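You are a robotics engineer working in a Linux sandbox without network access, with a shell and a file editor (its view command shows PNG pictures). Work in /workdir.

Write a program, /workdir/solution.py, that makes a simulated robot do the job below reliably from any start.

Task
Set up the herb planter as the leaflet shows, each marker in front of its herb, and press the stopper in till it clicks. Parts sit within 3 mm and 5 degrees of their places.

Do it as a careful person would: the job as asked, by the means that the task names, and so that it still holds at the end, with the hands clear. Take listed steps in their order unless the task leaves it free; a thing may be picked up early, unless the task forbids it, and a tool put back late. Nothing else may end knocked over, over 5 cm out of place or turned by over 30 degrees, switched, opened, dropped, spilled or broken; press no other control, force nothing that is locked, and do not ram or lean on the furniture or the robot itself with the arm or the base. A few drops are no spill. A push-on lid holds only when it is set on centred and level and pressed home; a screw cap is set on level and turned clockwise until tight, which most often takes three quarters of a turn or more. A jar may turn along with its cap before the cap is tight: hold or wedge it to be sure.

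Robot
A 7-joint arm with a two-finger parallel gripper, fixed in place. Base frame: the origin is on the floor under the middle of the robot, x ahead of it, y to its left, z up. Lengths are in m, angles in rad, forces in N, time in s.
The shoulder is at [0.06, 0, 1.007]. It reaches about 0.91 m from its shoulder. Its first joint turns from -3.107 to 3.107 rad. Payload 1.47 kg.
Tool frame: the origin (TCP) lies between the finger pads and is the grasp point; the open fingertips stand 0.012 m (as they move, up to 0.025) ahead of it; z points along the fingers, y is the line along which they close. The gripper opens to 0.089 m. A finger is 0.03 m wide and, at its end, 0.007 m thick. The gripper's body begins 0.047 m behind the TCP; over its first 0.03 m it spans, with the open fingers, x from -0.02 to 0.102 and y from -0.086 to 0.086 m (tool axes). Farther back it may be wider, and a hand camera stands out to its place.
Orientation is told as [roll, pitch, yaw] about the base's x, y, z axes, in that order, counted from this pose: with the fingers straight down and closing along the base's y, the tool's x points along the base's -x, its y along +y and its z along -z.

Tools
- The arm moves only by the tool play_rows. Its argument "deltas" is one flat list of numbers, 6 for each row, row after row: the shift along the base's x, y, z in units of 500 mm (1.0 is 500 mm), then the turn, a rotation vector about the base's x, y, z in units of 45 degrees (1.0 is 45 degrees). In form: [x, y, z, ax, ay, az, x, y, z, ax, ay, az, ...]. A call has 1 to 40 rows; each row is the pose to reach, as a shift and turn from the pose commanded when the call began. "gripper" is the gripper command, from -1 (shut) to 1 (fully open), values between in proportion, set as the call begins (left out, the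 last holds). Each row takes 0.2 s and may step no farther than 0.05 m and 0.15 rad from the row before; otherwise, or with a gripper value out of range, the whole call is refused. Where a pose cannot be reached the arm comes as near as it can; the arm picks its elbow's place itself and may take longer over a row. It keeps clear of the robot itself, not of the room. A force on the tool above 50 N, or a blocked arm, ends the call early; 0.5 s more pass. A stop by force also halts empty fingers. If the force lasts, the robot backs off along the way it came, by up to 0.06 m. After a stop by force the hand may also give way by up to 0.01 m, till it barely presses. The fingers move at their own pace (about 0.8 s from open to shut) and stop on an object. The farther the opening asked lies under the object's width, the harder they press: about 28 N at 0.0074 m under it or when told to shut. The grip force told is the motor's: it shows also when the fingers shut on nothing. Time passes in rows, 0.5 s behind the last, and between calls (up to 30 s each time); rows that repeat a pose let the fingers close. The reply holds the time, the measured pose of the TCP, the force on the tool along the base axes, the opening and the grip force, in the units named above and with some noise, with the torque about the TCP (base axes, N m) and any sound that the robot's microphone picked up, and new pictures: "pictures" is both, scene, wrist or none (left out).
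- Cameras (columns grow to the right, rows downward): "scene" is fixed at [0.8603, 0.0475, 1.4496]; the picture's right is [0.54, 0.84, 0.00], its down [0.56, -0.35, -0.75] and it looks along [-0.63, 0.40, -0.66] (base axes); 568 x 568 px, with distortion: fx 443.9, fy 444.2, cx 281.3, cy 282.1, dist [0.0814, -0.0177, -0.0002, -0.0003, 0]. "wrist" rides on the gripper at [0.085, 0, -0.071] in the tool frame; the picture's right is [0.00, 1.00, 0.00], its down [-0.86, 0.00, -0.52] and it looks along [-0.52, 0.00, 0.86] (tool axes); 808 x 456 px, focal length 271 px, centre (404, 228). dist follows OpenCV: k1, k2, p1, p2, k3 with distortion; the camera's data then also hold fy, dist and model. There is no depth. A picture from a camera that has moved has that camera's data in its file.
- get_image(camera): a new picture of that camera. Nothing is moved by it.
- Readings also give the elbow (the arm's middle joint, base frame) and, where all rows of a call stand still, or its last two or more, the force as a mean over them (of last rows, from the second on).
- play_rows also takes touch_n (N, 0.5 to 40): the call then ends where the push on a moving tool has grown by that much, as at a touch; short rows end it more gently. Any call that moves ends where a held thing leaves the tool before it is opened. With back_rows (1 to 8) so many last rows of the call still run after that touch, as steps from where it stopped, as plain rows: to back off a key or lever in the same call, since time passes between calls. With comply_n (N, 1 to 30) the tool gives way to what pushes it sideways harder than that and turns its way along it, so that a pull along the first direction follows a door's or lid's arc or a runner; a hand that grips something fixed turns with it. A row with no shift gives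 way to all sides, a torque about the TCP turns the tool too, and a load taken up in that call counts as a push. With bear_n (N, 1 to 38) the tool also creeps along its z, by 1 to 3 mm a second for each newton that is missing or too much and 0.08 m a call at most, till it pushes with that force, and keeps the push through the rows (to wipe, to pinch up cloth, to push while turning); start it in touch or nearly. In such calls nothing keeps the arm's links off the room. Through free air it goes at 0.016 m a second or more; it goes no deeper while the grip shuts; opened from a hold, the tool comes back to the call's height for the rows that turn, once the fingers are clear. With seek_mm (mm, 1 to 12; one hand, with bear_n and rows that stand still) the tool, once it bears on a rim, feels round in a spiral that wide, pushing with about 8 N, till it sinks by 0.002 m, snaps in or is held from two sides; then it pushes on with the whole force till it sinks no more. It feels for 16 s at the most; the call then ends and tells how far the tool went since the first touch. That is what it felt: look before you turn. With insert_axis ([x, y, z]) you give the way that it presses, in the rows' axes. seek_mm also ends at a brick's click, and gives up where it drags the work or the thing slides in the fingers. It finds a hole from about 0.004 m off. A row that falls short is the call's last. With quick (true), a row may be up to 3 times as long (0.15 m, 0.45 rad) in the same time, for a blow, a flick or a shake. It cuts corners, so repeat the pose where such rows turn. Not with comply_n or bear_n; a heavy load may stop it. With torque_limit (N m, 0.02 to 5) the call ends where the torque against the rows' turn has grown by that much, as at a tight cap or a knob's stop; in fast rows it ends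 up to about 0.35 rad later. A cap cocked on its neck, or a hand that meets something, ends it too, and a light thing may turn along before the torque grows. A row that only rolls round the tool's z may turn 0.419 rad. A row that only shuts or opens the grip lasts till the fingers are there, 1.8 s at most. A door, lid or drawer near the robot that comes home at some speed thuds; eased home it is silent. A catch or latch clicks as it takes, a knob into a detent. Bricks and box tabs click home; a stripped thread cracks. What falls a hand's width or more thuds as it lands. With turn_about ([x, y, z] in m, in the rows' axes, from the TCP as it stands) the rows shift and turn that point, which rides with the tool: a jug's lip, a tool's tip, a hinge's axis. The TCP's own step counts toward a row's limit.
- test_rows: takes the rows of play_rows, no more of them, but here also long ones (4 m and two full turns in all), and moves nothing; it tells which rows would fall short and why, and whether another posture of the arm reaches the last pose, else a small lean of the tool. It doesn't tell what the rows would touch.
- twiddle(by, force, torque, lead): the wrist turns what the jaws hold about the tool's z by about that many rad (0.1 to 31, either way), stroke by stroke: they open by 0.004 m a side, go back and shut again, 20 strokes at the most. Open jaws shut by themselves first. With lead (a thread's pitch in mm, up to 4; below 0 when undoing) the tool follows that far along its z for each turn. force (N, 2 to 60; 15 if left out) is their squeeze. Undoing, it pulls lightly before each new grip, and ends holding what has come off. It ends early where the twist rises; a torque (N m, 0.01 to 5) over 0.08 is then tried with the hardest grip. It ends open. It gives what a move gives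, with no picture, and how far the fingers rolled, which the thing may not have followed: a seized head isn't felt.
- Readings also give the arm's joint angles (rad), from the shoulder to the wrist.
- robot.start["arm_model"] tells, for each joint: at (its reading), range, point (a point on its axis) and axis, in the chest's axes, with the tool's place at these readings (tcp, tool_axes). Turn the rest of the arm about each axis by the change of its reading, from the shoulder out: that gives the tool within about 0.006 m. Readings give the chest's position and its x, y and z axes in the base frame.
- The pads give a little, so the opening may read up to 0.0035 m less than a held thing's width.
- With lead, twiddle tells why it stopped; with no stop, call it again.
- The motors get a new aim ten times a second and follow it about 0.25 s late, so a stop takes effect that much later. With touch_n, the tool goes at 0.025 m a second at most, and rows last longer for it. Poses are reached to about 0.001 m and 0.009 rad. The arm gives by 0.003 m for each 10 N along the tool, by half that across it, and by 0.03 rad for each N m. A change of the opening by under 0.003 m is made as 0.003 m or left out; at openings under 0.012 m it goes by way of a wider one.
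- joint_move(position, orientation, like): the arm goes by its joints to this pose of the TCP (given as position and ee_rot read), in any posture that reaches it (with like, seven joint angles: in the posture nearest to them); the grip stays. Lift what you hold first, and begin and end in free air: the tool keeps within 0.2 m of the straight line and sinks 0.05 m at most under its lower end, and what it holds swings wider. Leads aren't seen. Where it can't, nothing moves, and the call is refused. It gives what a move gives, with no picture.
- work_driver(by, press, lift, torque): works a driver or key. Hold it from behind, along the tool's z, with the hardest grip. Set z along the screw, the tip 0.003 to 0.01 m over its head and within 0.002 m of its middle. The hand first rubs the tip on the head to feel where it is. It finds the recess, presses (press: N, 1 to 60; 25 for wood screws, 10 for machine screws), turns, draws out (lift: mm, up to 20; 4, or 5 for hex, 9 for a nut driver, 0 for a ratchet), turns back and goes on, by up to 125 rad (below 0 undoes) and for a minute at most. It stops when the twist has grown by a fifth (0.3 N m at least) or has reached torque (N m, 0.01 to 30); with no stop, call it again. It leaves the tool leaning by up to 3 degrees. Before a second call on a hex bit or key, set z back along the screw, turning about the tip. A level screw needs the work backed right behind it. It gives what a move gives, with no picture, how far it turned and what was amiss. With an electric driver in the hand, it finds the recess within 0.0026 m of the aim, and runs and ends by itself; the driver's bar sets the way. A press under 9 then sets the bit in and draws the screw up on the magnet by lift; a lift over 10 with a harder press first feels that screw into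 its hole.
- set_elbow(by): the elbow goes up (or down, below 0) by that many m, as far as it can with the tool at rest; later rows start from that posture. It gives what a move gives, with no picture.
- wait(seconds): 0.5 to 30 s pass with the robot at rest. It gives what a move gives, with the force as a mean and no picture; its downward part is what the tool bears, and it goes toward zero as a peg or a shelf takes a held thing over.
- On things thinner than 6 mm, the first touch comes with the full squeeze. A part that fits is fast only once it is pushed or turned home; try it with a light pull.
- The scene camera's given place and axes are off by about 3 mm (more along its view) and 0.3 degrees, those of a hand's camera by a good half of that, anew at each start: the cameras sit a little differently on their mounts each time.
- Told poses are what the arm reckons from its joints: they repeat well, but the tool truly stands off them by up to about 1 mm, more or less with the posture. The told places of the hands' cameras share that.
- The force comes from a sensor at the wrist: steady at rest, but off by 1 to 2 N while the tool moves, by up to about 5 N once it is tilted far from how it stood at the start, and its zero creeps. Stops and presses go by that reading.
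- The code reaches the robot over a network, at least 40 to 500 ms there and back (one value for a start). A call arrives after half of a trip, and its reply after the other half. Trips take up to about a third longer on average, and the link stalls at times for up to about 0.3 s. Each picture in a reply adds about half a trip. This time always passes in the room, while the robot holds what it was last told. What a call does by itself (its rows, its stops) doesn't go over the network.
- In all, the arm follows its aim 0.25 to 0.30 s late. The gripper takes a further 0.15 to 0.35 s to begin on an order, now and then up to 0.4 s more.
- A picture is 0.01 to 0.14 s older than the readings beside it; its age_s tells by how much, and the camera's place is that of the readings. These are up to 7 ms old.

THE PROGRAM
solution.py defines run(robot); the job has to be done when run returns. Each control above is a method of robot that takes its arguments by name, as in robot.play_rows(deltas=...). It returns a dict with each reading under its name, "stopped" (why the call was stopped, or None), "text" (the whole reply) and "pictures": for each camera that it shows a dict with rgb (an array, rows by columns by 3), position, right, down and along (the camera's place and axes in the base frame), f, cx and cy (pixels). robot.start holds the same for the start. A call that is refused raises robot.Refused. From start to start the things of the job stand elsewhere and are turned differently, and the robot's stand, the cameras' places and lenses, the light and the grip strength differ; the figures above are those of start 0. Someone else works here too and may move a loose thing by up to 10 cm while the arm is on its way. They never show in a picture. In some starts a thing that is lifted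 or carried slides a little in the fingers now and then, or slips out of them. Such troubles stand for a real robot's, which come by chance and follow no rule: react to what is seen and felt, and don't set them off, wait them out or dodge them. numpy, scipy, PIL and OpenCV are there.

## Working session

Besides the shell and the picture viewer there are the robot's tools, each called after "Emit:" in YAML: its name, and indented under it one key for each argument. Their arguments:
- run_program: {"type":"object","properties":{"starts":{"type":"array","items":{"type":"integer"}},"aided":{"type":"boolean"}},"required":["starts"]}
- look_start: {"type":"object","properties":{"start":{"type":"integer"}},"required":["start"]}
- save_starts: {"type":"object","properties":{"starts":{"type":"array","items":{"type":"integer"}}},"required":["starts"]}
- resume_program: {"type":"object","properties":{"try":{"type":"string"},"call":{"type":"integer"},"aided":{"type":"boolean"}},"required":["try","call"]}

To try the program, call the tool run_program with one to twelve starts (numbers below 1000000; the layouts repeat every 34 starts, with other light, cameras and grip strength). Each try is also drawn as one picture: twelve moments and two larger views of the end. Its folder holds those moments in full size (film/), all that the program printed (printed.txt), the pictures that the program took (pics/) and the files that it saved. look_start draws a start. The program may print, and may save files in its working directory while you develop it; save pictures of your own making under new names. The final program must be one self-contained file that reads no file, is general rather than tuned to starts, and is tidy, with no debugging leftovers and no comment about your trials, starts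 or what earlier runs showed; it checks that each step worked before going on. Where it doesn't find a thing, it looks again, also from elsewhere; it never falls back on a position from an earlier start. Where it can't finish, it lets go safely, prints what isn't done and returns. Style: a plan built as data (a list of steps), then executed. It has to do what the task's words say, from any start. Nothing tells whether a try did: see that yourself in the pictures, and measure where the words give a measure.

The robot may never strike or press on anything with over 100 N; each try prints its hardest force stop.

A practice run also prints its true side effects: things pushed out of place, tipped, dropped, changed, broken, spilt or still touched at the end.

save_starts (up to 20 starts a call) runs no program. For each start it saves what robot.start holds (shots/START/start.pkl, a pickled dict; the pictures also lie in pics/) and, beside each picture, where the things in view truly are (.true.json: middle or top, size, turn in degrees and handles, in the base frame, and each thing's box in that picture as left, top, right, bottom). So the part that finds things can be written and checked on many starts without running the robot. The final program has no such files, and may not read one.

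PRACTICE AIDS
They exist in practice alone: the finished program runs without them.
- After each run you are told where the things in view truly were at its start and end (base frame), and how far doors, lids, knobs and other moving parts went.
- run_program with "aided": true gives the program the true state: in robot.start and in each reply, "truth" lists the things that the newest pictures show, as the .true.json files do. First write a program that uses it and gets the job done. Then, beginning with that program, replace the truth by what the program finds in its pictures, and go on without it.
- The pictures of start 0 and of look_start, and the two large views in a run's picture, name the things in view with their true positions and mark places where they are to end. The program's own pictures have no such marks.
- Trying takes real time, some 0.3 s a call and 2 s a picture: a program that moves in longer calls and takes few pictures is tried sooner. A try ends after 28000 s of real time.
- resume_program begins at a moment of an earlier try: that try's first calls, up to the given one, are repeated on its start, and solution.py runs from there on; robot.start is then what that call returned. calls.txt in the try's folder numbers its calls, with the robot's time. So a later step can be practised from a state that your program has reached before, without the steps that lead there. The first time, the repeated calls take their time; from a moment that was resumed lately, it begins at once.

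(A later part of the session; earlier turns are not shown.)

```bash
cd /workdir && cat src/c_vision.py
```

```text
# ---------------------------------------------------------------- pictures
# Colours are boxes in (log R/G, log B/G, log brightness), all counted from the table's own colour.

COLOURS = {
    'table': ((-0.09, 0.07), (-0.07, 0.10), (-1.2, 1.0)),
    'green': ((-0.10, 0.11), (-0.34, -0.13), (-1.0, 1.2)),
    'white': ((0.10, 0.25), (-0.25, -0.08), (0.2, 3.0)),
    'paper': ((0.08, 0.28), (-0.28, -0.07), (-0.6, 3.0)),
    'pale': ((0.09, 0.33), (-0.25, -0.07), (-0.5, 3.0)),
    'grey': ((0.05, 0.19), (-0.14, -0.02), (-1.1, 0.6)),
    'black': ((0.00, 0.22), (-0.16, 0.03), (-4.0, -0.3)),
    'shade': ((-1.0, 1.0), (-1.0, 1.0), (-4.0, -1.2)),
    'dim': ((-0.1, 0.3), (-0.25, 0.1), (-4.0, -0.65)),
    'brown': ((0.18, 0.48), (-0.42, -0.14), (-2.4, -0.25)),
    'red': ((0.50, 2.00), (-0.35, 0.15), (-1.5, 0.6)),
    'orange': ((0.50, 1.10), (-1.30, -0.42), (-1.2, 0.8)),
    'blue': ((-0.40, 0.03), (0.13, 0.60), (-1.4, 0.5)),
    'purple': ((0.30, 0.80), (0.06, 0.60), (-1.2, 0.6)),
    'yellow': ((0.15, 0.50), (-1.60, -0.68), (-1.4, 0.8)),
    'dark leaves': ((-0.25, 0.04), (-0.55, -0.13), (-1.8, -0.1)),
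    'purple leaves': ((0.30, 0.85), (-0.02, 0.45), (-2.0, -0.2)),
    'golden leaves': ((0.00, 0.22), (-1.20, -0.40), (-1.4, 0.6)),
}


def log_colours(rgb):
    logs = np.log(cv2.GaussianBlur(rgb.astype(np.float32), (0, 0), 0.9) + 6)
    return np.stack([logs[..., 0] - logs[..., 1], logs[..., 2] - logs[..., 1], logs.mean(2)], -1)


def table_tint(rgb):
    """The table's colour in an overview: it is the bluest large area."""
    pixels = log_colours(rgb)[::4, ::4].reshape(-1, 3)
    pixels = pixels[pixels[:, 2] > 3.7]
    blueness = pixels[:, 1] - pixels[:, 0]
    return np.median(pixels[blueness > np.percentile(blueness, 95) - 0.1], 0)


def camera_pose(picture):
    axes = np.transpose([picture[name] for name in ('right', 'down', 'along')])
    return pose(picture['position'], Rotation.from_matrix(axes).as_rotvec())


class View:
    """One picture, with its camera and the solids that stand in front of the scene."""

    def __init__(self, picture, tint, screens=()):
        self.lens = picture
        self.told = self.camera = camera_pose(picture)
        self.screens = list(screens)
        self.image = cv2.GaussianBlur(picture['rgb'].astype(np.float32), (0, 0), 0.7)
        self.size = np.array(self.image.shape[1::-1])
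        self.colours = log_colours(picture['rgb']) - tint.astype(np.float32)
        table = norm(self.colours[::4, ::4, :2]) < 0.06
        if table.mean() > 0.03:
            self.colours[..., 2] -= np.median(self.colours[::4, ::4, 2][table])
        self.masks = {}

    @property
    def eye(self):
        return self.camera[:3, 3]

    def mask(self, colour):
        if colour not in self.masks:
            low, high = np.transpose(COLOURS[colour])
            self.masks[colour] = cv2.inRange(self.colours, low, high) > 0
        return self.masks[colour]

    def project(self, points, camera=None):
        camera = self.camera if camera is None else camera
        local = (points - camera[:3, 3]) @ camera[:3, :3]
        xy = local[..., :2] / np.maximum(local[..., 2:], 1e-4)
        lens = self.lens
        if 'dist' in lens:
            square = np.minimum((xy ** 2).sum(-1, keepdims=True), 2.0)
            xy = xy * (1 + square * (lens['dist'][0] + square * lens['dist'][1]))
        return xy * (lens['f'], lens.get('fy', lens['f'])) + (lens['cx'], lens['cy'])

    def framed(self, pixels, margin=1):
        return ((pixels > margin) & (pixels < self.size - 1 - margin)).all(-1)

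    def sees(self, points, others=(), margin=0.0015):
        return self.framed(self.project(points), 4) & unhidden(self.eye, points, [*self.screens, *others], margin)

    def shows(self, points, colour):
        """For each point: whether it has this colour, and whether it is in the picture at all."""
        pixels = self.project(points)
        u, v = np.moveaxis(np.clip(pixels + 0.5, 0, self.size - 1).astype(int), -1, 0)
        return self.mask(colour)[v, u], self.framed(pixels) & self.open[v, u]

    @property
    def open(self):
        """The pixels that no screen covers."""
        if 'open' not in self.masks:
            mask = np.ones(self.image.shape[:2], np.uint8)
            for solid in self.screens:
                pixels = self.project(solid.surface(0.02))
                cv2.fillConvexPoly(mask, cv2.convexHull(np.clip(pixels, -3e4, 3e4).astype(np.int32)), 0)
            self.masks['open'] = mask > 0
        return self.masks['open']

    def edge_offsets(self, pixels, normals, reach, shading):
        """How far along each normal the clearest edge lies (pixels), and how clear it is."""
        steps = np.arange(-reach - 1, reach + 1.01, 0.25)
        lines = pixels[:, None] + steps[:, None] * normals[:, None]
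        beside = normals[:, None, ::-1] * (-1, 1)
        values = sum(cv2.remap(self.image, (lines + k * beside).astype(np.float32), None, cv2.INTER_LINEAR)
                     for k in (-1.2, 0, 1.2)) / 3
        change, level = values[:, 4:] - values[:, :-4], values[:, 2:-2] + 1
        hue = level / norm(level)[..., None]
        bright = (change * hue).sum(-1)
        tinge = norm(change - bright[..., None] * hue)
        strength = np.hypot(shading * bright, 2.5 * tinge) / (norm(level).mean(1, keepdims=True) + 40)
        before, here, after = strength[:, :-2], strength[:, 1:-1], strength[:, 2:]
        peaks = np.where((here >= before) & (here > after), here, 0)
        steps = steps[3:-3]
        best = np.arange(len(pixels)), np.argmax(peaks * (1 - 0.5 * (steps / steps[-1]) ** 2), 1)
        bend = np.minimum(before - 2 * here + after, -1e-9)[best]
        return steps[best[1]] + np.clip(0.125 * (before - after)[best] / bend, -0.2, 0.2), peaks[best]


# ---------------------------------------------------------------- finding parts by colour

def colour_scores(views, model, attitude, places, probe, others=(), samples=70):
    """How well the model, in this attitude at each of these places, matches the colours (1 at best)."""
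    rows = model.outline[::1 + len(model.outline) // (8 * samples)]
    point, first, second = (rows[:, k:k + 3] @ attitude[:3, :3].T for k in (0, 6, 9))
    out = (first + second) / norm(first + second)[:, None]
    total, weight = np.zeros(len(places)), np.zeros(len(places))
    for view in views:
        towards = view.eye - places
        front = [towards @ n.T > (n * point).sum(1) for n in (first, second)]
        rim = front[0] ^ front[1]
        used = np.flatnonzero(rim.any(0))
        if not len(used):
            continue
        used = used[::1 + len(used) // samples]
        groups = [(point[used] - probe * out[used], model.colour, True, rim[:, used]),
                  (point[used] + probe * out[used], model.colour, False, rim[:, used])]
        groups += [(spots @ attitude[:3, :3].T, colour, wanted, np.ones((1, len(spots)), bool))
                   for spots, colour, wanted in model.spots]
        score, cover = 1.0, 1.0
        for points, colour, wanted, counted in groups:
            found, seen = view.shows(places[:, None] + points, colour)
            seen = seen & counted
            score = score * ((found == wanted) & seen).sum(1) / np.maximum(seen.sum(1), 1)
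            cover = np.minimum(cover, seen.sum(1) / np.maximum(counted.sum(1), 1))
        trust = cover ** 3 * (towards[:, 2] / norm(towards)) ** 2 / norm(towards)
        trust *= unhidden(view.eye, places + attitude[:3, :3] @ model.anchor, others)
        total += trust * score
        weight += trust
    return total / (weight + 0.15)


def grid(centre, radius, step):
    """Level places around a centre."""
    steps = np.arange(-np.ceil(radius / step), np.ceil(radius / step) + 1) * step
    offsets = np.stack(np.meshgrid(steps, steps, [0.0]), -1).reshape(-1, 3)
    return centre + offsets[norm(offsets) <= radius + step / 2]


def search(views, model, rest, centre, radius, count=1, others=()):
    """The best matches (score, pose) of a part that rests like `rest`, within a radius of centre."""
    size = norm(model.outline[:, :3] @ rest[:2, :3].T).max()
    symmetry = model.symmetry if lean_of(rest) < 0.1 else 1
    step = 1.5 * model.probe
    turns = int(np.ceil(2 * np.pi / symmetry * size / (1.5 * step))) if symmetry else 1
    stride = 2 * np.pi / max(symmetry, 1) / turns
    anchor = apply(rest, model.anchor)
    seeds = grid(np.array([centre[0], centre[1], anchor[2]]), radius + norm(anchor[:2] - rest[:2, 3]), step)
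    votes = np.sum([(found & seen, seen) for found, seen in (v.shows(seeds, model.colour) for v in views)], 0)
    seeds = seeds[votes[0] > 0.3 * votes[1]]
    seeds = seeds[np.any([unhidden(view.eye, seeds, others) for view in views], 0)]
    matches = []
    for angle in np.arange(turns) * stride if len(seeds) else ():
        attitude = yawed(angle) @ rest
        places = seeds - attitude[:3, :3] @ model.anchor
        if len(places) > 300:
            places = places[np.argsort(-colour_scores(views, model, attitude, places, model.probe, (), 12))[:200]]
        scores = colour_scores(views, model, attitude, places, model.probe, others)
        for _ in range(count + 1):
            best = scores.argmax()
            matches.append((scores[best], places[best], angle))
            scores = np.where(norm(places - places[best]) < 0.03, -1, scores)
    refined = []
    for score, place, angle in sorted(matches, key=lambda match: -match[0])[:4 * count + 4]:
        for scale in (0.5, 0.25):
            places = grid(place, 2 * scale * step, scale * step)
            angles = angle + stride * scale * np.array((-1, 0, 1) if symmetry else (0,))
            scores = np.array([colour_scores(views, model, yawed(a) @ rest, places, model.probe * (0.5 + scale), others)
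                               for a in angles])
            a, p = np.unravel_index(scores.argmax(), scores.shape)
            score, place, angle = scores[a, p], places[p], angles[a]
        T = yawed(angle) @ rest
        T[:3, 3] = place
        refined.append((score, T))
    kept = []
    for score, T in sorted(refined, key=lambda match: -match[0]):
        if all(apart(T, other) > 0.03 for _, other in kept):
            kept.append((score, T))
    return kept[:count]


def socket_contrast(view, planter):
    """How much brighter the float socket's rim is than its inside, or None where it is out of sight."""
    contrasts = []
    for centre in grid(np.array([*FLOAT_HOLE, 0.0175]), 0.002, 0.001):
        rings = apply(planter, [centre + spokes(32) * radius for radius in (0.0135, 0.0100)])
        if view.sees(rings, placed(PLANTER.solids[:4], planter), 0).mean() < 0.95:
            return None
        light = cv2.remap(view.colours[..., 2], view.project(rings).astype(np.float32), None, cv2.INTER_LINEAR)
        contrasts.append((light[0] - light[1]).mean())
    return max(contrasts)


# ---------------------------------------------------------------- fitting edges

def visible_edges(view, model, T, others):
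    """Points and directions of the model's edges that this view should show."""
    rows = model.edges
    point = apply(T, rows[:, :3])
    along, first, second = (rows[:, k:k + 3] @ T[:3, :3].T for k in (3, 6, 9))
    front = [((view.eye - point) * n).sum(1) > 0 for n in (first, second)]
    shown = (front[0] ^ front[1]) | (front[0] & front[1] & (rows[:, 12] > 0))
    point, along = point[shown], along[shown]
    seen = view.sees(point, others)
    for solid in model.solids:
        solid = solid.at(T)
        seen &= ~solid.hides(view.eye, point, 0.001) | (solid.distance(point) < 0.001)
    return point[seen], along[seen]


def measure_edges(view, model, T, others, reach):
    """Edge points, the normals of their images, where the picture has them, and how clearly."""
    point, along = visible_edges(view, model, T, others)
    if not len(point):
        return point, np.zeros((0, 2)), np.zeros((0, 2)), np.zeros(0)
    pixels = view.project(point)
    tangent = view.project(point + 1e-4 * along) - pixels
    normals = tangent[:, ::-1] * (1, -1) / (norm(tangent)[:, None] + 1e-12)
    offsets, strength = view.edge_offsets(pixels, normals, reach, model.shading)
    return point, normals, pixels + offsets[:, None] * normals, np.clip(strength / 0.02 - 0.7, 0, 1)


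@dataclass
class Fit:
    pose: np.ndarray
    quality: float       # the share of the expected edge points that the pictures bear out
    points: int
    mount: np.ndarray    # correction of the camera's place on the hand


LEVEL = (0.01, 0.01, 1e-5, 1e-5, 1e-5, 0.1)
FIXED = (1e-6,) * 6


def fit(views, model, start, freedom=LEVEL, frame=None, others=(), reaches=(6, 4, 2.5, 1.5, 1.5), mount=FIXED):
    """Fits the model's edges to the views.

    freedom holds the expected shifts and turns from `start` along the axes of `frame` (level, if left
    out), and mount those of the camera.
    """
    frame = pose(start[:3, 3]) if frame is None else frame
    spread = np.array([*freedom, *mount])
    free = np.flatnonzero(spread > 1e-5)
    local = inverse(frame) @ start
    x = np.zeros(12)

    def unpack(x):
        return frame @ pose(x[:3], x[3:6]) @ local, pose(x[6:9], x[9:])

    def errors(x, data):
        T, shift = unpack(x)
        return np.concatenate([((view.project(apply(T, point), camera @ shift) - found) * normals).sum(1)
                               for view, camera, (point, normals, found, _) in zip(views, cameras, data)])

    cameras = [view.camera for view in views]
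    for reach in reaches:
        T, shift = unpack(x)
        data = []
        for view, camera in zip(views, cameras):
            view.camera = camera @ shift
            point, *rest = measure_edges(view, model, T, others, reach)
            view.camera = camera
            data.append((apply(inverse(T), point), *rest))
        clear = np.concatenate([d[3] for d in data])
        error = errors(x, data)
        slopes = np.transpose([(errors(x + 1e-5 * np.eye(12)[k], data) - error) / 1e-5 for k in free])
        step = np.zeros(len(free))
        for _ in range(8 if len(free) else 0):
            weight = clear / (1 + ((error + slopes @ step) / (0.2 * reach + 0.1)) ** 2)
            step = -np.linalg.solve(slopes.T * weight @ slopes + np.diag(spread[free] ** -2),
                                    slopes.T @ (weight * error) + x[free] / spread[free] ** 2)
        x[free] += step
    quality = (clear * (np.abs(errors(x, data)) < 0.8)).sum() / max(len(clear), 1)
    T, shift = unpack(x)
    return Fit(T, quality, len(clear), shift)


def equivalent(model, T, like):
    """Of the poses in which the part looks the same as in T, the one nearest to `like`."""
    relative = inverse(T) @ like
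    spin = np.arctan2(relative[1, 0] - relative[0, 1], relative[0, 0] + relative[1, 1])
    if model.symmetry:
        spin = np.round(spin * model.symmetry / (2 * np.pi)) * 2 * np.pi / model.symmetry
    return T @ yawed(spin)


def recognise(views, model, guess, radius, others=(), freedom=LEVEL):
    """The fit of a part that rests like its guessed pose and within a radius of it, or None."""
    best = fit(views, model, guess, freedom, others=others)
    if best.quality < 0.85 or best.points < 24:
        fits = [best] + [fit(views, model, equivalent(model, T, guess), freedom, others=others)
                         for score, T in search(views, model, guess, guess[:3, 3], radius, 2, others)
                         if score > 0.7 * model.likeness]
        fits = [f for f in fits if f.quality > 0.5 and f.points >= 12 and model.likeness
                < colour_scores(views, model, f.pose, f.pose[None, :3, 3], model.probe, others)[0]]
        best = max(fits, key=lambda f: f.quality, default=None)
    return best
```

```bash
cd /workdir && cat src/d_arm.py src/e_plan.py
```

```text
# ---------------------------------------------------------------- the hand and the arm

CAMERA = pose((0.085, 0, -0.0705)) @ pitched(-np.arcsin(0.5166)) @ yawed(np.pi / 2)
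DOWN = pitched(np.pi)
FULL_OPENING = 0.089
SHOULDER = np.array([0.06, 0.0])
ROBOT_SOLIDS = [cylinder(0.075, 0.6, 1.1, *SHOULDER), cylinder(0.035, 0.6, 1.8, -0.10, 0.17)]


class Trouble(Exception):
    """Something did not go as it should; the step may be tried again."""


def fingertip(opening):
    """How far the fingertips stand ahead of the TCP."""
    return np.interp(opening, (0, 0.0175, 0.031, 0.045, 0.058, 0.071, 0.089),
                     (0.0245, 0.0254, 0.025, 0.0237, 0.0216, 0.0185, 0.0124))


def finger_solids(opening):
    """The fingers, their links and the palm, in the tool frame."""
    tip, solids = fingertip(opening), [box(0.042, 0.09, -0.075, -0.047)]
    for thickness, near, far in ((0.0075, 0, 0.018), (0.013, 0.018, 0.039), (0.021, 0.039, 0.052),
                                 (0.032, 0.052, 0.061), (0.046, 0.061, 0.085)):
        solids += [box(0.031, thickness, tip - far, tip - near, y=side * (opening + thickness) / 2) for side in (-1, 1)]
    return solids


@lru_cache(None)
def hand_points(opening):
    """Points on the whole hand, with its camera and the wrist, in the tool frame."""
    body = [box(0.042, 0.06, -0.105, -0.052, x=0.083), box(0.08, 0.024, -0.15, -0.08, x=0.045),
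            box(0.07, 0.115, -0.12, -0.065), cylinder(0.05, -0.30, -0.12)]
    return np.vstack([s.surface(0.008) for s in finger_solids(opening)] + [s.surface(0.022) for s in body])


def in_sight(tool, points, solids):
    """The share of the points that the hand's camera would see from this pose."""
    camera = tool @ CAMERA
    local = apply(inverse(camera), points)
    framed = (np.abs(local[:, :2]) < local[:, 2:] * (1.4, 0.8)).all(1)
    return (framed & unhidden(camera[:3, 3], points, solids)).mean()


def polar(tool):
    """Radius, bearing, height, wrist twist and lean (three numbers) of a tool pose."""
    x, y = tool[:2, 3] - SHOULDER
    bearing, heading = np.arctan2(y, x), heading_of(tool)
    lean = turn_of(yawed(-heading) @ tool @ DOWN)
    return np.array([np.hypot(x, y), bearing, tool[2, 3], wrap(bearing - heading - np.pi), *lean])


def from_polar(radius, bearing, height, twist, *lean):
    place = (*(SHOULDER + radius * np.array([np.cos(bearing), np.sin(bearing)])), height)
    return pose(place, (0, 0, bearing - twist - np.pi)) @ pose(turn=lean or (0, 0, 0)) @ DOWN


def stride(a, b, shift, turn):
    """How many steps of this size lie between two poses in polar form."""
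    d = b - a
    return max(norm([d[0], d[1] * max(a[0], b[0]), d[2]]) / shift, (abs(d[1] - d[3]) + norm(d[4:])) / turn,
               abs(d[3]) / turn)


class Chain:
    """The arm's kinematics, with the elbow kept up."""
    MOVING = [0, 1, 3, 4, 5, 6]

    def __init__(self, start):
        model, chest = start['arm_model'], np.array(start['chest position'])
        self.rest = np.array(model['at'])
        self.points = np.array(model['point']) + chest
        self.axes = np.array(model['axis']) / norm(model['axis'])[:, None]
        self.tool = pose(model['tcp'] + chest, Rotation.from_matrix(np.transpose(model['tool_axes'])).as_rotvec())

    def forward(self, joints):
        """The tool's pose, and the point and the axis of each joint."""
        turns = Rotation.from_rotvec(self.axes * (joints - self.rest)[:, None]).as_matrix()
        T, points, axes = np.eye(4), [], []
        for point, axis, turn in zip(self.points, self.axes, turns):
            points.append(T[:3, :3] @ point + T[:3, 3])
            axes.append(T[:3, :3] @ axis)
            T[:3, :3] = T[:3, :3] @ turn
            T[:3, 3] = points[-1] - T[:3, :3] @ point
        return T @ self.tool, np.array(points), np.array(axes)

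    def solve(self, tool):
        _, bearing, _, twist, *_ = polar(tool)
        joints = np.array([bearing, 0.3, 0, 1.7, 0, 1.1, twist])
        for _ in range(25):
            now, points, axes = self.forward(joints)
            error = np.r_[tool[:3, 3] - now[:3, 3], 0.3 * turn_of(tool @ inverse(now))]
            if norm(error) < 5e-4:
                return joints
            slopes = np.hstack([np.cross(axes, now[:3, 3] - points), 0.3 * axes])[self.MOVING]
            step = np.linalg.solve(slopes @ slopes.T + 1e-4 * np.eye(6), slopes @ error)
            joints[self.MOVING] += step * min(1, 0.5 / np.abs(step).max())
        return None

    def strain(self, tool):
        """0 for an easy pose, up to about 1 near a limit of the arm, infinite beyond."""
        joints = self.solve(tool)
        if joints is None:
            return np.inf
        twist = max(abs(joints[6]), abs(polar(tool)[3]))
        loads = np.maximum([(0.95 - joints[3]) / 0.33, (0.7 - joints[5]) / 0.4, (twist - 2.1) / 0.55], 0)
        return (loads ** 2).sum() if loads.max() < 1 else np.inf


class Arm:
    """The robot's controls, in terms of tool poses."""

    def __init__(self, robot):
        self.robot = robot
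        self.chain = Chain(robot.start)
        self.bias = np.zeros(3)
        self.take(robot.start)

    def take(self, reply):
        """Notes a reply's readings.  Positions are kept in step with the place told for the hand's camera."""
        self.tool = pose(reply['position'], Rotation.from_euler('xyz', reply['ee_rot']).as_rotvec()) @ DOWN
        picture = (reply.get('pictures') or {}).get('wrist')
        if picture:
            seen = camera_pose(picture) @ inverse(CAMERA)
            self.bias = seen[:3, 3] - self.tool[:3, 3]
            self.tool[:3, :3] = seen[:3, :3]
        self.tool[:3, 3] += self.bias
        self.opening = reply['gripper_width']
        self.joints = reply['joint angles']
        return reply

    def play(self, start, poses, **options):
        rows = [np.r_[(T - start)[:3, 3] / 0.5, turn_of(T @ inverse(start)) / (np.pi / 4)] for T in poses]
        try:
            return self.take(self.robot.play_rows(deltas=np.concatenate(rows).tolist(), **options))
        except self.robot.Refused as refusal:
            raise Trouble(f'a move was refused: {refusal}')

    def hold(self, rows=1, **options):
        return self.play(self.tool, [self.tool] * rows, **options)

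    def set_opening(self, opening):
        self.hold(2, gripper=float(np.clip(2 * opening / FULL_OPENING - 1, -1, 1)))

    def follow(self, corners, pace=1.0):
        """Moves through these poses (in polar form), easing into each."""
        poses, last = [self.tool], polar(self.tool)
        for corner in corners:
            steps = stride(last, corner, 0.030 * pace, 0.09 * pace)
            if steps > 0.005:
                shares = np.linspace(0, 1, int(np.ceil(steps)) + 2)[1:]
                poses += [from_polar(*(last + (corner - last) * s * s * (3 - 2 * s))) for s in shares]
                last = corner
        for first in range(0, len(poses) - 1, 24):
            reply = self.play(poses[first], poses[first + 1:first + 25])
            if reply['stopped']:
                raise Trouble(f'a move was stopped: {reply["stopped"]}')
        if apart(self.tool, poses[-1]) > 0.008 or norm(turn_of(self.tool @ inverse(poses[-1]))) > 0.06:
            raise Trouble('the arm fell short of its aim')

    def move(self, tool, pace=1.0):
        self.follow([polar(tool)], pace)

    def rise(self, height, step=0.012):
        """Goes straight up, gently at first."""
        shares = np.linspace(0, 1, int(np.ceil(2 * height / step)) + 2)[1:] ** 2
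        reply = self.play(self.tool, [raised(self.tool, height * s) for s in shares])
        if reply['stopped']:
            raise Trouble(f'a move was stopped: {reply["stopped"]}')

    def lower(self, depth, force, step=0.002):
        """Goes straight down, slowly at the end, until that depth or a touch with that force."""
        depths = [depth]
        while depths[0] > step:
            depths.insert(0, max(depths[0] - step * min(1 + 0.25 * max(len(depths) - 3, 0), 4), 1e-4))
        return self.play(self.tool, [raised(self.tool, -d) for d in depths[-40:]], touch_n=force)

    def unwind(self, tool):
        """Goes to a pose in free air by the joints, into the posture with the elbow up."""
        angles = Rotation.from_matrix((tool @ DOWN)[:3, :3]).as_euler('xyz')
        try:
            self.take(self.robot.joint_move(position=tool[:3, 3].tolist(), orientation=angles.tolist(),
                                            like=self.chain.solve(tool).tolist()))
        except self.robot.Refused as refusal:
            raise Trouble(f'a move was refused: {refusal}')

    def tidy_elbow(self):
        """Brings the elbow back up, if it has strayed to a side."""
        if abs(self.joints[2]) > 0.45:
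            try:
                self.take(self.robot.set_elbow(by=0.2))
            except self.robot.Refused:
                pass

    def route(self, goal, points, solids, floor):
        """The lowest way to the goal that keeps these points of the tool clear of the solids and above a floor."""
        start, end = polar(self.tool), polar(goal)
        lowest = max(floor - (apply(T, points)[:, 2].min() - T[2, 3]) for T in (self.tool, goal))
        ways = []
        for extra in (0, 0.02, 0.04, 0.07, 0.11, 0.16):
            for limit in (0.9, 0.66, 0.58, 0.50):
                height = max(lowest, min(start[2], end[2])) + extra
                over = [np.r_[c[:2], max(c[2], height), c[3:]] for c in (start, end)]
                inward = [np.r_[np.clip(c[0], 0.30, limit), c[1:]] for c in over]
                corners = [over[0], *inward, over[1]]
                poses = [from_polar(*c) for a, b in zip(corners, corners[1:])
                         for c in np.linspace(a, b, int(np.ceil(stride(a, b, 0.03, 0.2))) + 1)]
                room = min(gaps(apply(T, points), solids).min() for T in poses)
                if room > 0.003 and all(self.chain.strain(T) < np.inf for T in poses[::-2]):
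                    if room > 0.014:
                        return corners + [end]
                    ways.append((room, corners + [end]))
        if not ways:
            raise Trouble('there is no clear way for the hand')
        return max(ways, key=lambda way: way[0])[1]


# ---------------------------------------------------------------- the plan

@dataclass
class Grip:
    """A way to hold a part, in the part's frame."""
    width: float                 # of the part between the pads
    floor: float                 # how low the fingertips go
    spare: float                 # by how much the fingers stand wider on their way down
    at: tuple = (0, 0)
    turn: float = 0.0            # 0: the fingers close along the part's y
    cost: float = 0.0

    def hold(self, tilt):
        """The part's pose in the tool frame, with the tool leaning by tilt about the line that it closes along."""
        height = self.floor + 0.012 * np.cos(tilt) + 0.015 * abs(np.sin(tilt))
        pads = pose((*self.at, height), (0, 0, self.turn)) @ pitched(tilt) @ DOWN
        return inverse(pads @ pose((0, 0, 0.012 - fingertip(self.width))))


@dataclass
class Step:
    """A part and its seat, in the planter's frame: x towards the filler, y towards the deck's tab."""
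    name: str
    model: Model
    seat: tuple
    depth: float                 # how far the part goes into its hole
    grips: list
    rest: float = 0.0            # its height over the table as it comes
    hover: float = 0.0           # the height over the seat where it is lined up, if that is above its hole
    follows: tuple = None        # an earlier part that it fits onto, and how much of that one's play it follows
    snaps: bool = False


CUP_GRIPS = [Grip(0.055, 0.040, 0.018)]
SEEDLING_GRIPS = [Grip(0.036, 0.042, 0.022)]
MARKER_GRIPS = [Grip(0.007, 0.018, 0.022), Grip(0.040, 0.018, 0.018, turn=np.pi / 2, cost=2.0)]
HERBS = [('rosemary', 'dark leaves', 'blue'), ('basil', 'purple leaves', 'purple'), ('thyme', 'golden leaves', 'yellow')]

PLAN = [
    Step('float', FLOAT, (*FLOAT_HOLE, 0.0045), 0.013, [Grip(0.006, 0.064, 0.024)]),
    Step('deck', DECK, (0, 0, 0.058), 0.007, [Grip(0.008, 0.016, 0.024, TAB, turn) for turn in (0, np.pi)],
         hover=0.033, follows=('float', 0.5)),
    *[Step(f'{herb} cup', CUP, (*hole, 0.031), 0.040, CUP_GRIPS) for (herb, _, _), hole in zip(HERBS, CUP_HOLES)],
    *[Step(f'{herb} seedling', seedling(leaves), (*hole, 0.035), 0.048, SEEDLING_GRIPS)
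      for (herb, leaves, _), hole in zip(HERBS, CUP_HOLES)],
    *[Step(f'{herb} marker', marker(colour), (*slot, 0.057), 0.014, MARKER_GRIPS, rest=0.004)
      for (herb, _, colour), slot in zip(HERBS, MARKER_SLOTS)],
    Step('filler neck', NECK, (*FILLER_HOLE, 0.061), 0.010, [Grip(0.034, 0.012, 0.022)]),
    Step('stopper', STOPPER, (*FILLER_HOLE, 0.080), 0.006, [Grip(0.032, 0.008, 0.022)],
         follows=('filler neck', 1.0), snaps=True),
]
STEPS = {step.name: step for step in PLAN}
```

```bash
cd /workdir && cat src/f_job.py
```

```text
# ---------------------------------------------------------------- looking around

CARRY_Z = TABLE_Z + 0.117        # what travels stays above the tallest loose part
LOOSE_FIT = (0.01, 0.01, 0.001, 0.003, 0.003, 0.1)
MOUNT_ERROR = (0.002, 0.002, 0.004, 0.005, 0.005, 0.005)
SURVEY = np.radians((-50, -20, 10, 40))


def survey_pose(bearing, twist=-np.pi / 2, radius=0.52):
    return from_polar(radius, min(bearing, 1.8), TABLE_Z + 0.32, twist)


class Bench:
    """What is known of the things on the table, and the ways to learn more."""

    def __init__(self, robot):
        self.arm = Arm(robot)
        self.mount = np.eye(4)
        self.tint = table_tint(robot.start['pictures']['wrist']['rgb'])
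        self.planter = None
        self.leaflet = None
        self.loose = {}          # name: pose
        self.holders = {}        # name: solid
        self.fitted = {}         # name: pose in the planter's frame
        self.load = None         # the step whose part is in the fingers
        self.held = None         # that part's pose in the tool frame

    def solids(self, without=()):
        """Everything that stands in the way, but for the named things."""
        solids = ROBOT_SOLIDS + list(self.holders.values())
        poses = dict(self.loose)
        if self.leaflet is not None:
            solids += placed(LEAFLET.solids, self.leaflet)
        if self.planter is not None:
            poses.update({name: self.planter @ T for name, T in self.fitted.items()})
            solids += [] if 'planter' in without else placed(PLANTER.solids, self.planter)
        for name in sorted(poses.keys() - set(without)):
            solids += placed(STEPS[name].model.solids, poses[name])
        return solids

    def load_solids(self, tool):
        return placed(self.load.model.solids, tool @ self.held) if self.load else []

    def moving_points(self):
        """Points on the hand and on what it holds, in the tool frame."""
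        return np.vstack([hand_points(round(self.arm.opening, 3))]
                         + [solid.surface(0.012) for solid in self.load_solids(np.eye(4))])

    def travel(self, goal):
        floor = CARRY_Z if apart(goal, self.arm.tool) > 0.03 else 0
        self.arm.follow(self.arm.route(goal, self.moving_points(), self.solids(), floor), 0.8 if self.load else 1.1)
        self.arm.tidy_elbow()

    def view_of(self, picture):
        view = View(picture, self.tint, placed(finger_solids(self.arm.opening), camera_pose(picture) @ inverse(CAMERA)))
        view.camera = view.told @ self.mount
        return view

    def picture(self):
        return self.arm.hold(pictures='wrist')['pictures']['wrist']

    def look(self):
        return self.view_of(self.picture())

    def look_at(self, points, height, without=(), tried=()):
        """Takes a picture from where these points show best, other than from the poses already tried."""
        points = points[::1 + len(points) // 60]
        solids, body, now = self.solids(), self.moving_points(), polar(self.arm.tool)
        lean = now[4:] if self.load else (0, 0, 0)
        screens, others = finger_solids(self.arm.opening) + self.load_solids(np.eye(4)), self.solids(without)
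        others = [solid for solid in others if solid.distance(points).min() < 0.15]
        choices = []
        for place in grid(points.mean(0), 0.13, 0.065):
            radius, bearing = polar(pose(place))[:2]
            for twist in np.radians(range(-120, 121, 30)):
                tool = from_polar(np.clip(radius, 0.30, 0.64), bearing, TABLE_Z + height, twist, *lean)
                eye = (tool @ CAMERA)[:3, 3]
                cost = norm(eye - points).mean() + 0.02 * abs(twist - now[3])
                cost += sum(np.exp(-norm(eye - other) / 0.08) for other in tried)
                choices.append((cost - in_sight(tool, points, placed(screens, tool) + others), tool))
        for _, tool in sorted(choices, key=lambda choice: choice[0]):
            if gaps(apply(tool, body), solids).min() > 0.02 and self.arm.chain.strain(tool) < 1:
                self.travel(tool)
                return self.look()
        raise Trouble('there is no place to look from')

    def spot(self, views, model, rest, centre, radius, count=1, without=()):
        """Rough poses of the things that look like this model."""
        matches = search(views, model, pose((0, 0, TABLE_Z + rest)), centre, radius, count, self.solids(without))
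        return [T for score, T in matches if score > model.likeness]

    def note(self, step, T):
        self.loose[step.name] = T
        if step.rest and lean_of(T) < 0.1:
            self.holders[step.name] = HOLDER.at(T)

    def survey(self):
        """Looks over the whole table, and notes where everything stands."""
        first = [View(p, table_tint(p['rgb'])) for p in self.arm.robot.start['pictures'].values()]
        found = self.spot(first, PLANTER, 0, (0.3, 0.1), 0.8)
        bearing = polar(found[0] if found else self.arm.tool)[1]
        self.arm.unwind(survey_pose(bearing + SURVEY[0]))
        for shift, twist in ((0, -np.pi / 2), (0.3, np.pi / 2), (-0.9, -np.pi / 2), (1.1, np.pi / 2)):
            pictures = []
            for offset in SURVEY:
                self.arm.move(survey_pose(bearing + shift + offset, twist), 1.1)
                self.arm.tidy_elbow()
                pictures.append(self.picture())
            self.tint = np.median([table_tint(picture['rgb']) for picture in pictures], 0)
            self.take_stock([self.view_of(picture) for picture in pictures])
            if self.planter is not None and self.leaflet is not None and len(self.loose) == len(PLAN):
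                return
            if self.planter is not None and shift:
                return
        raise Trouble('the planter is nowhere to be seen')

    def take_stock(self, views):
        """Adds the things that these views show to those already known."""
        if self.planter is None:
            self.planter = next(iter(self.spot(views, PLANTER, 0, (0.3, 0.1), 0.8)), None)
        if self.planter is None:
            return
        centre = self.planter[:3, 3]
        if self.leaflet is None:
            for T in self.spot(views, LEAFLET, 0, centre, 0.45):
                self.leaflet = fit(views, LEAFLET, T, (0.03, 0.03, 0, 0, 0, 0.1), reaches=(12, 8, 5, 3)).pose
        for step in PLAN:
            if step.name not in self.loose and step.name not in self.fitted:
                self.pick_out(step, views, centre, 0.7)

    def pick_out(self, step, views, centre, radius):
        """Notes the best match for a part that is not one of its known twins; whether there is one."""
        twins = [name for name in self.loose if STEPS[name].model is step.model and name != step.name]
        for T in self.spot(views, step.model, step.rest, centre, radius, len(twins) + 1, [step.name, *twins]):
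            if all(apart(T, self.loose[name]) > 0.035 for name in twins):
                self.note(step, T)
                return True
        return False

    def calibrate(self):
        """Finds how the camera truly sits on the hand, by viewing the deck from all sides."""
        for _ in range(3):
            self.find(STEPS['deck'])
            radius, bearing = polar(self.loose['deck'])[:2]
            views = []
            for twist in np.array((2.3, 0.8, -0.8, -2.3)) * np.sign(polar(self.arm.tool)[3]):
                self.travel(from_polar(np.clip(radius, 0.34, 0.55), bearing, TABLE_Z + 0.19, twist) @ pose((0.025, 0, 0)))
                views.append(self.look())
            seen = recognise(views[-1:], DECK, self.loose['deck'], 0.12, freedom=LOOSE_FIT)
            if seen:
                result = fit(views, DECK, self.level(seen.pose), (0.01, 0.01, 0, 0.001, 0.001, 0.1),
                             reaches=(9, 6, 4, 2.5, 1.5, 1.5), mount=MOUNT_ERROR)
                if result.quality > 0.85:
                    self.mount = self.mount @ result.mount
                    self.loose['deck'] = self.level(result.pose)
                    return
        raise Trouble('the camera could not be calibrated on the deck')

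    @staticmethod
    def level(T):
        """The pose set flat on the table."""
        return pose((*T[:2, 3], TABLE_Z), (0, 0, heading_of(T)))

    def find(self, step):
        """Makes sure that a part's place is known, looking farther and farther afield."""
        if step.name not in self.loose:
            self.seek(step, self.planter[:3, 3])

    def seek(self, step, centre):
        """Looks for a part that is not where it was."""
        self.loose.pop(step.name, None)
        views = []
        for _ in range(2):
            around = grid(np.array([*centre[:2], TABLE_Z + 0.02]), 0.13, 0.04)
            views.append(self.look_at(around, 0.24, tried=[view.eye for view in views]))
            if self.pick_out(step, views, centre, 0.2):
                return
        for twist in (-np.pi / 2, np.pi / 2):
            views = []
            for offset in SURVEY * -np.sign(twist):
                self.travel(survey_pose(polar(self.planter)[1] + offset, twist))
                views.append(self.look())
            if self.pick_out(step, views, self.planter[:3, 3], 0.7):
                return
        raise Trouble(f'the {step.name} is nowhere to be seen')

    def track_planter(self, view, radius=0.13):
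        """Updates the planter's pose from a picture, by its deck once that is on; whether it was seen."""
        others = self.solids(['planter', 'deck']) + self.load_solids(self.arm.tool)
        if 'deck' in self.fitted:
            deck = self.fitted['deck']
            seen = recognise([view], DECK, self.level(self.planter) @ deck, radius, others, LOOSE_FIT)
        else:
            deck = np.eye(4)
            seen = recognise([view], PLANTER, self.planter, radius, others)
        if seen:
            self.planter = seen.pose @ inverse(deck)
        return seen is not None

    def view_planter(self, height=0.22):
        """Looks at the planter, from one place after another, until it is seen."""
        tried = []
        for attempt in range(4):
            rim = PLANTER.outline[PLANTER.outline[:, 2] > 0.03, :3] + 0.008 * UP
            view = self.look_at(apply(self.planter, rim), height + 0.04 * attempt, tried=tried)
            if self.track_planter(view, 0.13 * (1 + attempt)):
                return view
            tried.append(view.eye)
        raise Trouble('the planter is nowhere to be seen')

    def orient_planter(self):
        """Finds out which end of the planter has the float's socket."""
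        tried = []
        for _ in range(4):
            ends = [self.planter @ yawed(turn) for turn in (0, np.pi)]
            rims = np.vstack([apply(T, spokes(12) * 0.02 + (*FLOAT_HOLE, 0.02)) for T in ends])
            view = self.look_at(rims, 0.19, tried=tried)
            tried.append(view.eye)
            if not self.track_planter(view):
                view = self.view_planter()
            for turn in (0, np.pi):
                if (socket_contrast(view, self.planter @ yawed(turn)) or 0) > 0.16:
                    self.planter = self.planter @ yawed(turn)
                    return
        raise Trouble("the planter's socket is not to be seen")


# ---------------------------------------------------------------- handling the parts

TILTS = np.radians(sorted(range(-48, 49, 6), key=abs))
LET_GO = 0.009                   # by how much the fingers open to let a part go
STEADY = (0.0002, 0.0002, 0.0002, 0.002, 0.002, 0.002)
SLIPPED = (0.004, 0.0005, 0.004, 0.01, 0.12, 0.01)


def spins(model):
    count = model.symmetry or 24
    return [yawed(2 * np.pi * k / count) for k in range(count)]


def top_of(solids):
    return max(solid.surface(0.05)[:, 2].max() for solid in solids)


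class Assembler(Bench):
    """Carries out the steps of the plan."""

    def pose_cost(self, tool, lift, opening, solids, watched):
        """How awkward it is for the hand to come down by `lift` to this pose and to see the watched points."""
        points = apply(tool, hand_points(round(opening, 3)))
        room = gaps(points, solids)
        if room.min() < 0.0005 or points[:, 2].min() < TABLE_Z + 0.003:
            return np.inf
        cost = self.arm.chain.strain(raised(tool, lift))
        if cost < np.inf:
            cost = max(cost, self.arm.chain.strain(tool)) + 3 * (np.maximum(1 - room / 0.016, 0) ** 2).sum()
            cost += 2 * (1 - in_sight(raised(tool, 0.04), watched, solids))
        return cost

    def best_pick(self, step, grip, held):
        """The cost and the part's pose (spun as suits the hand) of the best way to take a part with this hold."""
        part, solids = self.loose[step.name], self.solids([step.name])
        watched = apply(part, step.model.outline[::8, :3]) + 0.003 * UP
        choices = [(self.pose_cost(part @ spin @ inverse(held), CARRY_Z - part[2, 3], grip.width + grip.spare, solids,
                                   watched), part @ spin) for spin in spins(step.model)]
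        return min(choices, key=lambda choice: choice[0])

    def short_by(self, step, held, opening):
        """How far above its seat a part is when the fingertips come down beside its hole."""
        lowest = apply(inverse(held), [(x, 0, fingertip(opening)) for x in (-0.015, 0.015)])[:, 2].min()
        return max(step.depth - lowest, 0)

    def best_seat(self, step, held, width):
        """The cost and the seat (spun as suits the hand) of the best way to put a part in with this hold."""
        solids, short = self.solids([step.name]), self.short_by(step, held, width)
        watched = apply(self.planter, DECK.outline[::5, :3] + (0, 0, 0.060))
        choices = []
        for spin in spins(step.model):
            seat = self.seat_of(step) @ spin
            tool = raised(self.planter @ seat @ inverse(held), short + 0.002)
            choices.append((self.pose_cost(tool, CARRY_Z - TABLE_Z - seat[2, 3], width + LET_GO, solids, watched), seat))
        return min(choices, key=lambda choice: choice[0])

    def seat_of(self, step):
        """A part's seat in the planter's frame."""
        seat = pose(step.seat)
        if step.follows:
            name, share = step.follows
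            seat[:2, 3] += share * np.clip(self.fitted[name][:2, 3] - STEPS[name].seat[:2], -0.001, 0.001)
        return seat

    def choose_grasp(self, step):
        """The grip, the hold and the part's pose that suit both the taking and the putting in."""
        best = (np.inf,)
        for tilt in TILTS:
            for grip in step.grips:
                cost, held = grip.cost + 2.5 * abs(tilt), grip.hold(tilt)
                if cost < best[0]:
                    picking, part = self.best_pick(step, grip, held)
                    if cost + picking < best[0]:
                        cost += picking + self.best_seat(step, held, grip.width)[0]
                        best = min(best, (cost, grip, held, part), key=lambda choice: choice[0])
        if best[0] == np.inf:
            raise Trouble(f'the {step.name} cannot be reached')
        return best[1:]

    def approach(self, step, held, part):
        """Lowers the open hand around a part, looking on the way.  None, if the part is no longer there."""
        tips = apply(part @ inverse(held), hand_points(round(self.arm.opening, 3)))[:, 2].min()
        self.travel(raised(part @ inverse(held), CARRY_Z - tips))
        for height in (top_of(placed(step.model.solids, part)) + 0.012 - tips, 0):
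            view = self.look()
            seen = recognise([view], step.model, part, 0.02, self.solids([step.name]))
            if not seen:
                if not self.pick_out(step, [view], part[:3, 3], 0.15):
                    self.seek(step, part[:3, 3])
                return None
            self.note(step, seen.pose)
            if apart(seen.pose, part) > 0.012 or norm(turn_of(seen.pose @ inverse(part))) > 0.2:
                return None
            part = seen.pose
            grasp = part @ inverse(held)
            self.arm.move(raised(grasp, self.arm.tool[2, 3] - grasp[2, 3]))
            drop = self.arm.tool[2, 3] - grasp[2, 3] - height
            if (drop > 0.012 or not height) and self.arm.lower(drop, 4, 0.003)['stopped']:
                if self.arm.tool[2, 3] - grasp[2, 3] > 0.003:
                    raise Trouble(f'the hand met something on its way to the {step.name}')
        return part

    def pick(self, step):
        for _ in range(5):
            self.find(step)
            grip, held, part = self.choose_grasp(step)
            self.arm.set_opening(grip.width + grip.spare)
            part = self.approach(step, held, part)
            if part is not None:
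                break
        else:
            raise Trouble(f'the {step.name} does not stay in one place')
        self.arm.set_opening(0)
        if abs(self.arm.opening - grip.width) > 0.004:
            raise Trouble(f'the fingers missed the {step.name}')
        view = self.look()
        seen = fit([view], step.model, part, (0.002, 0.002, 0.0003, 0.002, 0.002, 0.03), others=self.solids([step.name]))
        self.load, self.held = step, inverse(self.arm.tool) @ (seen.pose if seen.quality > 0.5 else part)
        del self.loose[step.name]
        self.arm.rise(max(CARRY_Z - part[2, 3], 0.02))

    def track_load(self, view):
        """Updates the held part's pose in the fingers, if the picture shows that it has slid."""
        model, tool = self.load.model, self.arm.tool
        pads = tool @ pose((0, 0, fingertip(self.arm.opening) - 0.008))
        best = fit([view], model, tool @ self.held, STEADY, pads, reaches=(2, 1.5))
        bar = best.quality + 0.1
        for slide in (0, 0.004, 0.008) if bar < 0.95 else ():
            seen = fit([view], model, raised(tool @ self.held, -slide), SLIPPED, pads, reaches=(9, 6, 4, 2.5, 1.5, 1.5))
            if seen.quality > max(bar, best.quality):
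                best = seen
        if best.quality > bar:
            self.held = inverse(tool) @ best.pose

    def line_up(self, step, seat, height, offset):
        """Brings the held part to a height over its seat, by what the pictures show.  False, if the planter has moved."""
        for _ in range(4):
            self.arm.move(raised(self.planter @ seat @ pose(offset), height) @ inverse(self.held), 0.5)
            before, view = self.planter, self.look()
            self.track_load(view)
            if step.model is not DECK and (not self.track_planter(view) or apart(before, self.planter) > 0.01):
                return False
            error = inverse(self.planter @ seat @ pose(offset)) @ self.arm.tool @ self.held
            if norm(error[:2, 3]) < 0.0005 and norm(turn_of(error)) < 0.02:
                break
        return True

    def insert(self, step, seat):
        """Lowers the held part into its hole.  False, if the planter has moved."""
        hover = max(step.depth + 0.004, step.hover)
        for attempt, offset in enumerate([(0, 0, 0), (0, 0, 0), *(0.001 * spokes(4)), *(0.002 * spokes(6))]):
            if not self.line_up(step, seat, hover, offset):
                return False
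            short = self.short_by(step, self.held, self.arm.opening)

            def gap():
                return (inverse(self.planter @ seat) @ self.arm.tool @ self.held)[2, 3]

            self.arm.lower(gap() - short + 0.002, 5)
            if gap() < short + (0.0045 if step.snaps else 0.0025):
                return True
            self.arm.rise(hover - gap())
        raise Trouble(f'the {step.name} does not go in')

    def place(self, step):
        for _ in range(4):
            if step.model is DECK:
                self.view_planter(0.19)
            cost, seat = self.best_seat(step, self.held, self.arm.opening)
            if cost == np.inf:
                raise Trouble(f'the seat of the {step.name} cannot be reached')
            goal = self.planter @ seat
            self.travel(raised(goal, CARRY_Z - goal[2, 3]) @ inverse(self.held))
            before, view = self.planter, self.look()
            self.track_load(view)
            if step.model is not DECK and not self.track_planter(view):
                self.view_planter()
            elif apart(before, self.planter) < 0.01 and self.insert(step, seat):
                break
        else:
            raise Trouble('the planter does not stay in one place')
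        if step.snaps and 'snap' not in self.arm.lower(0.014, 28, 0.001)['text']:
            raise Trouble(f'the {step.name} did not click')
        self.arm.set_opening(self.arm.opening + LET_GO)
        self.load = None
        self.fitted[step.name] = seat
        self.back_off()

    def back_off(self):
        """Takes the hand straight up, out from among the parts."""
        lowest = apply(self.arm.tool, self.moving_points())[:, 2].min()
        self.arm.rise(max(CARRY_Z + 0.005 - lowest, 0.02))

    def inspect(self, step, view):
        """How a part that was put in truly sits, in the planter's frame; None if it is not to be seen there."""
        seat = self.planter @ self.fitted[step.name]
        seen = fit([view], step.model, seat, (0.002, 0.002, 0.002, 0.02, 0.02, 0.03), others=self.solids([step.name]))
        return inverse(self.planter) @ seen.pose if seen.quality > 0.5 else None

    def do(self, step):
        self.pick(step)
        self.place(step)
        view = self.look()
        if step.model is not DECK:
            self.track_planter(view)
        found = self.inspect(step, view)
        if found is not None and step.model is not DECK:
            self.fitted[step.name] = found


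def run(robot):
    job = Assembler(robot)
    try:
        job.survey()
        job.calibrate()
        job.orient_planter()
        for step in PLAN:
            job.do(step)
    except Trouble as trouble:
        print('Not done:', trouble)
```

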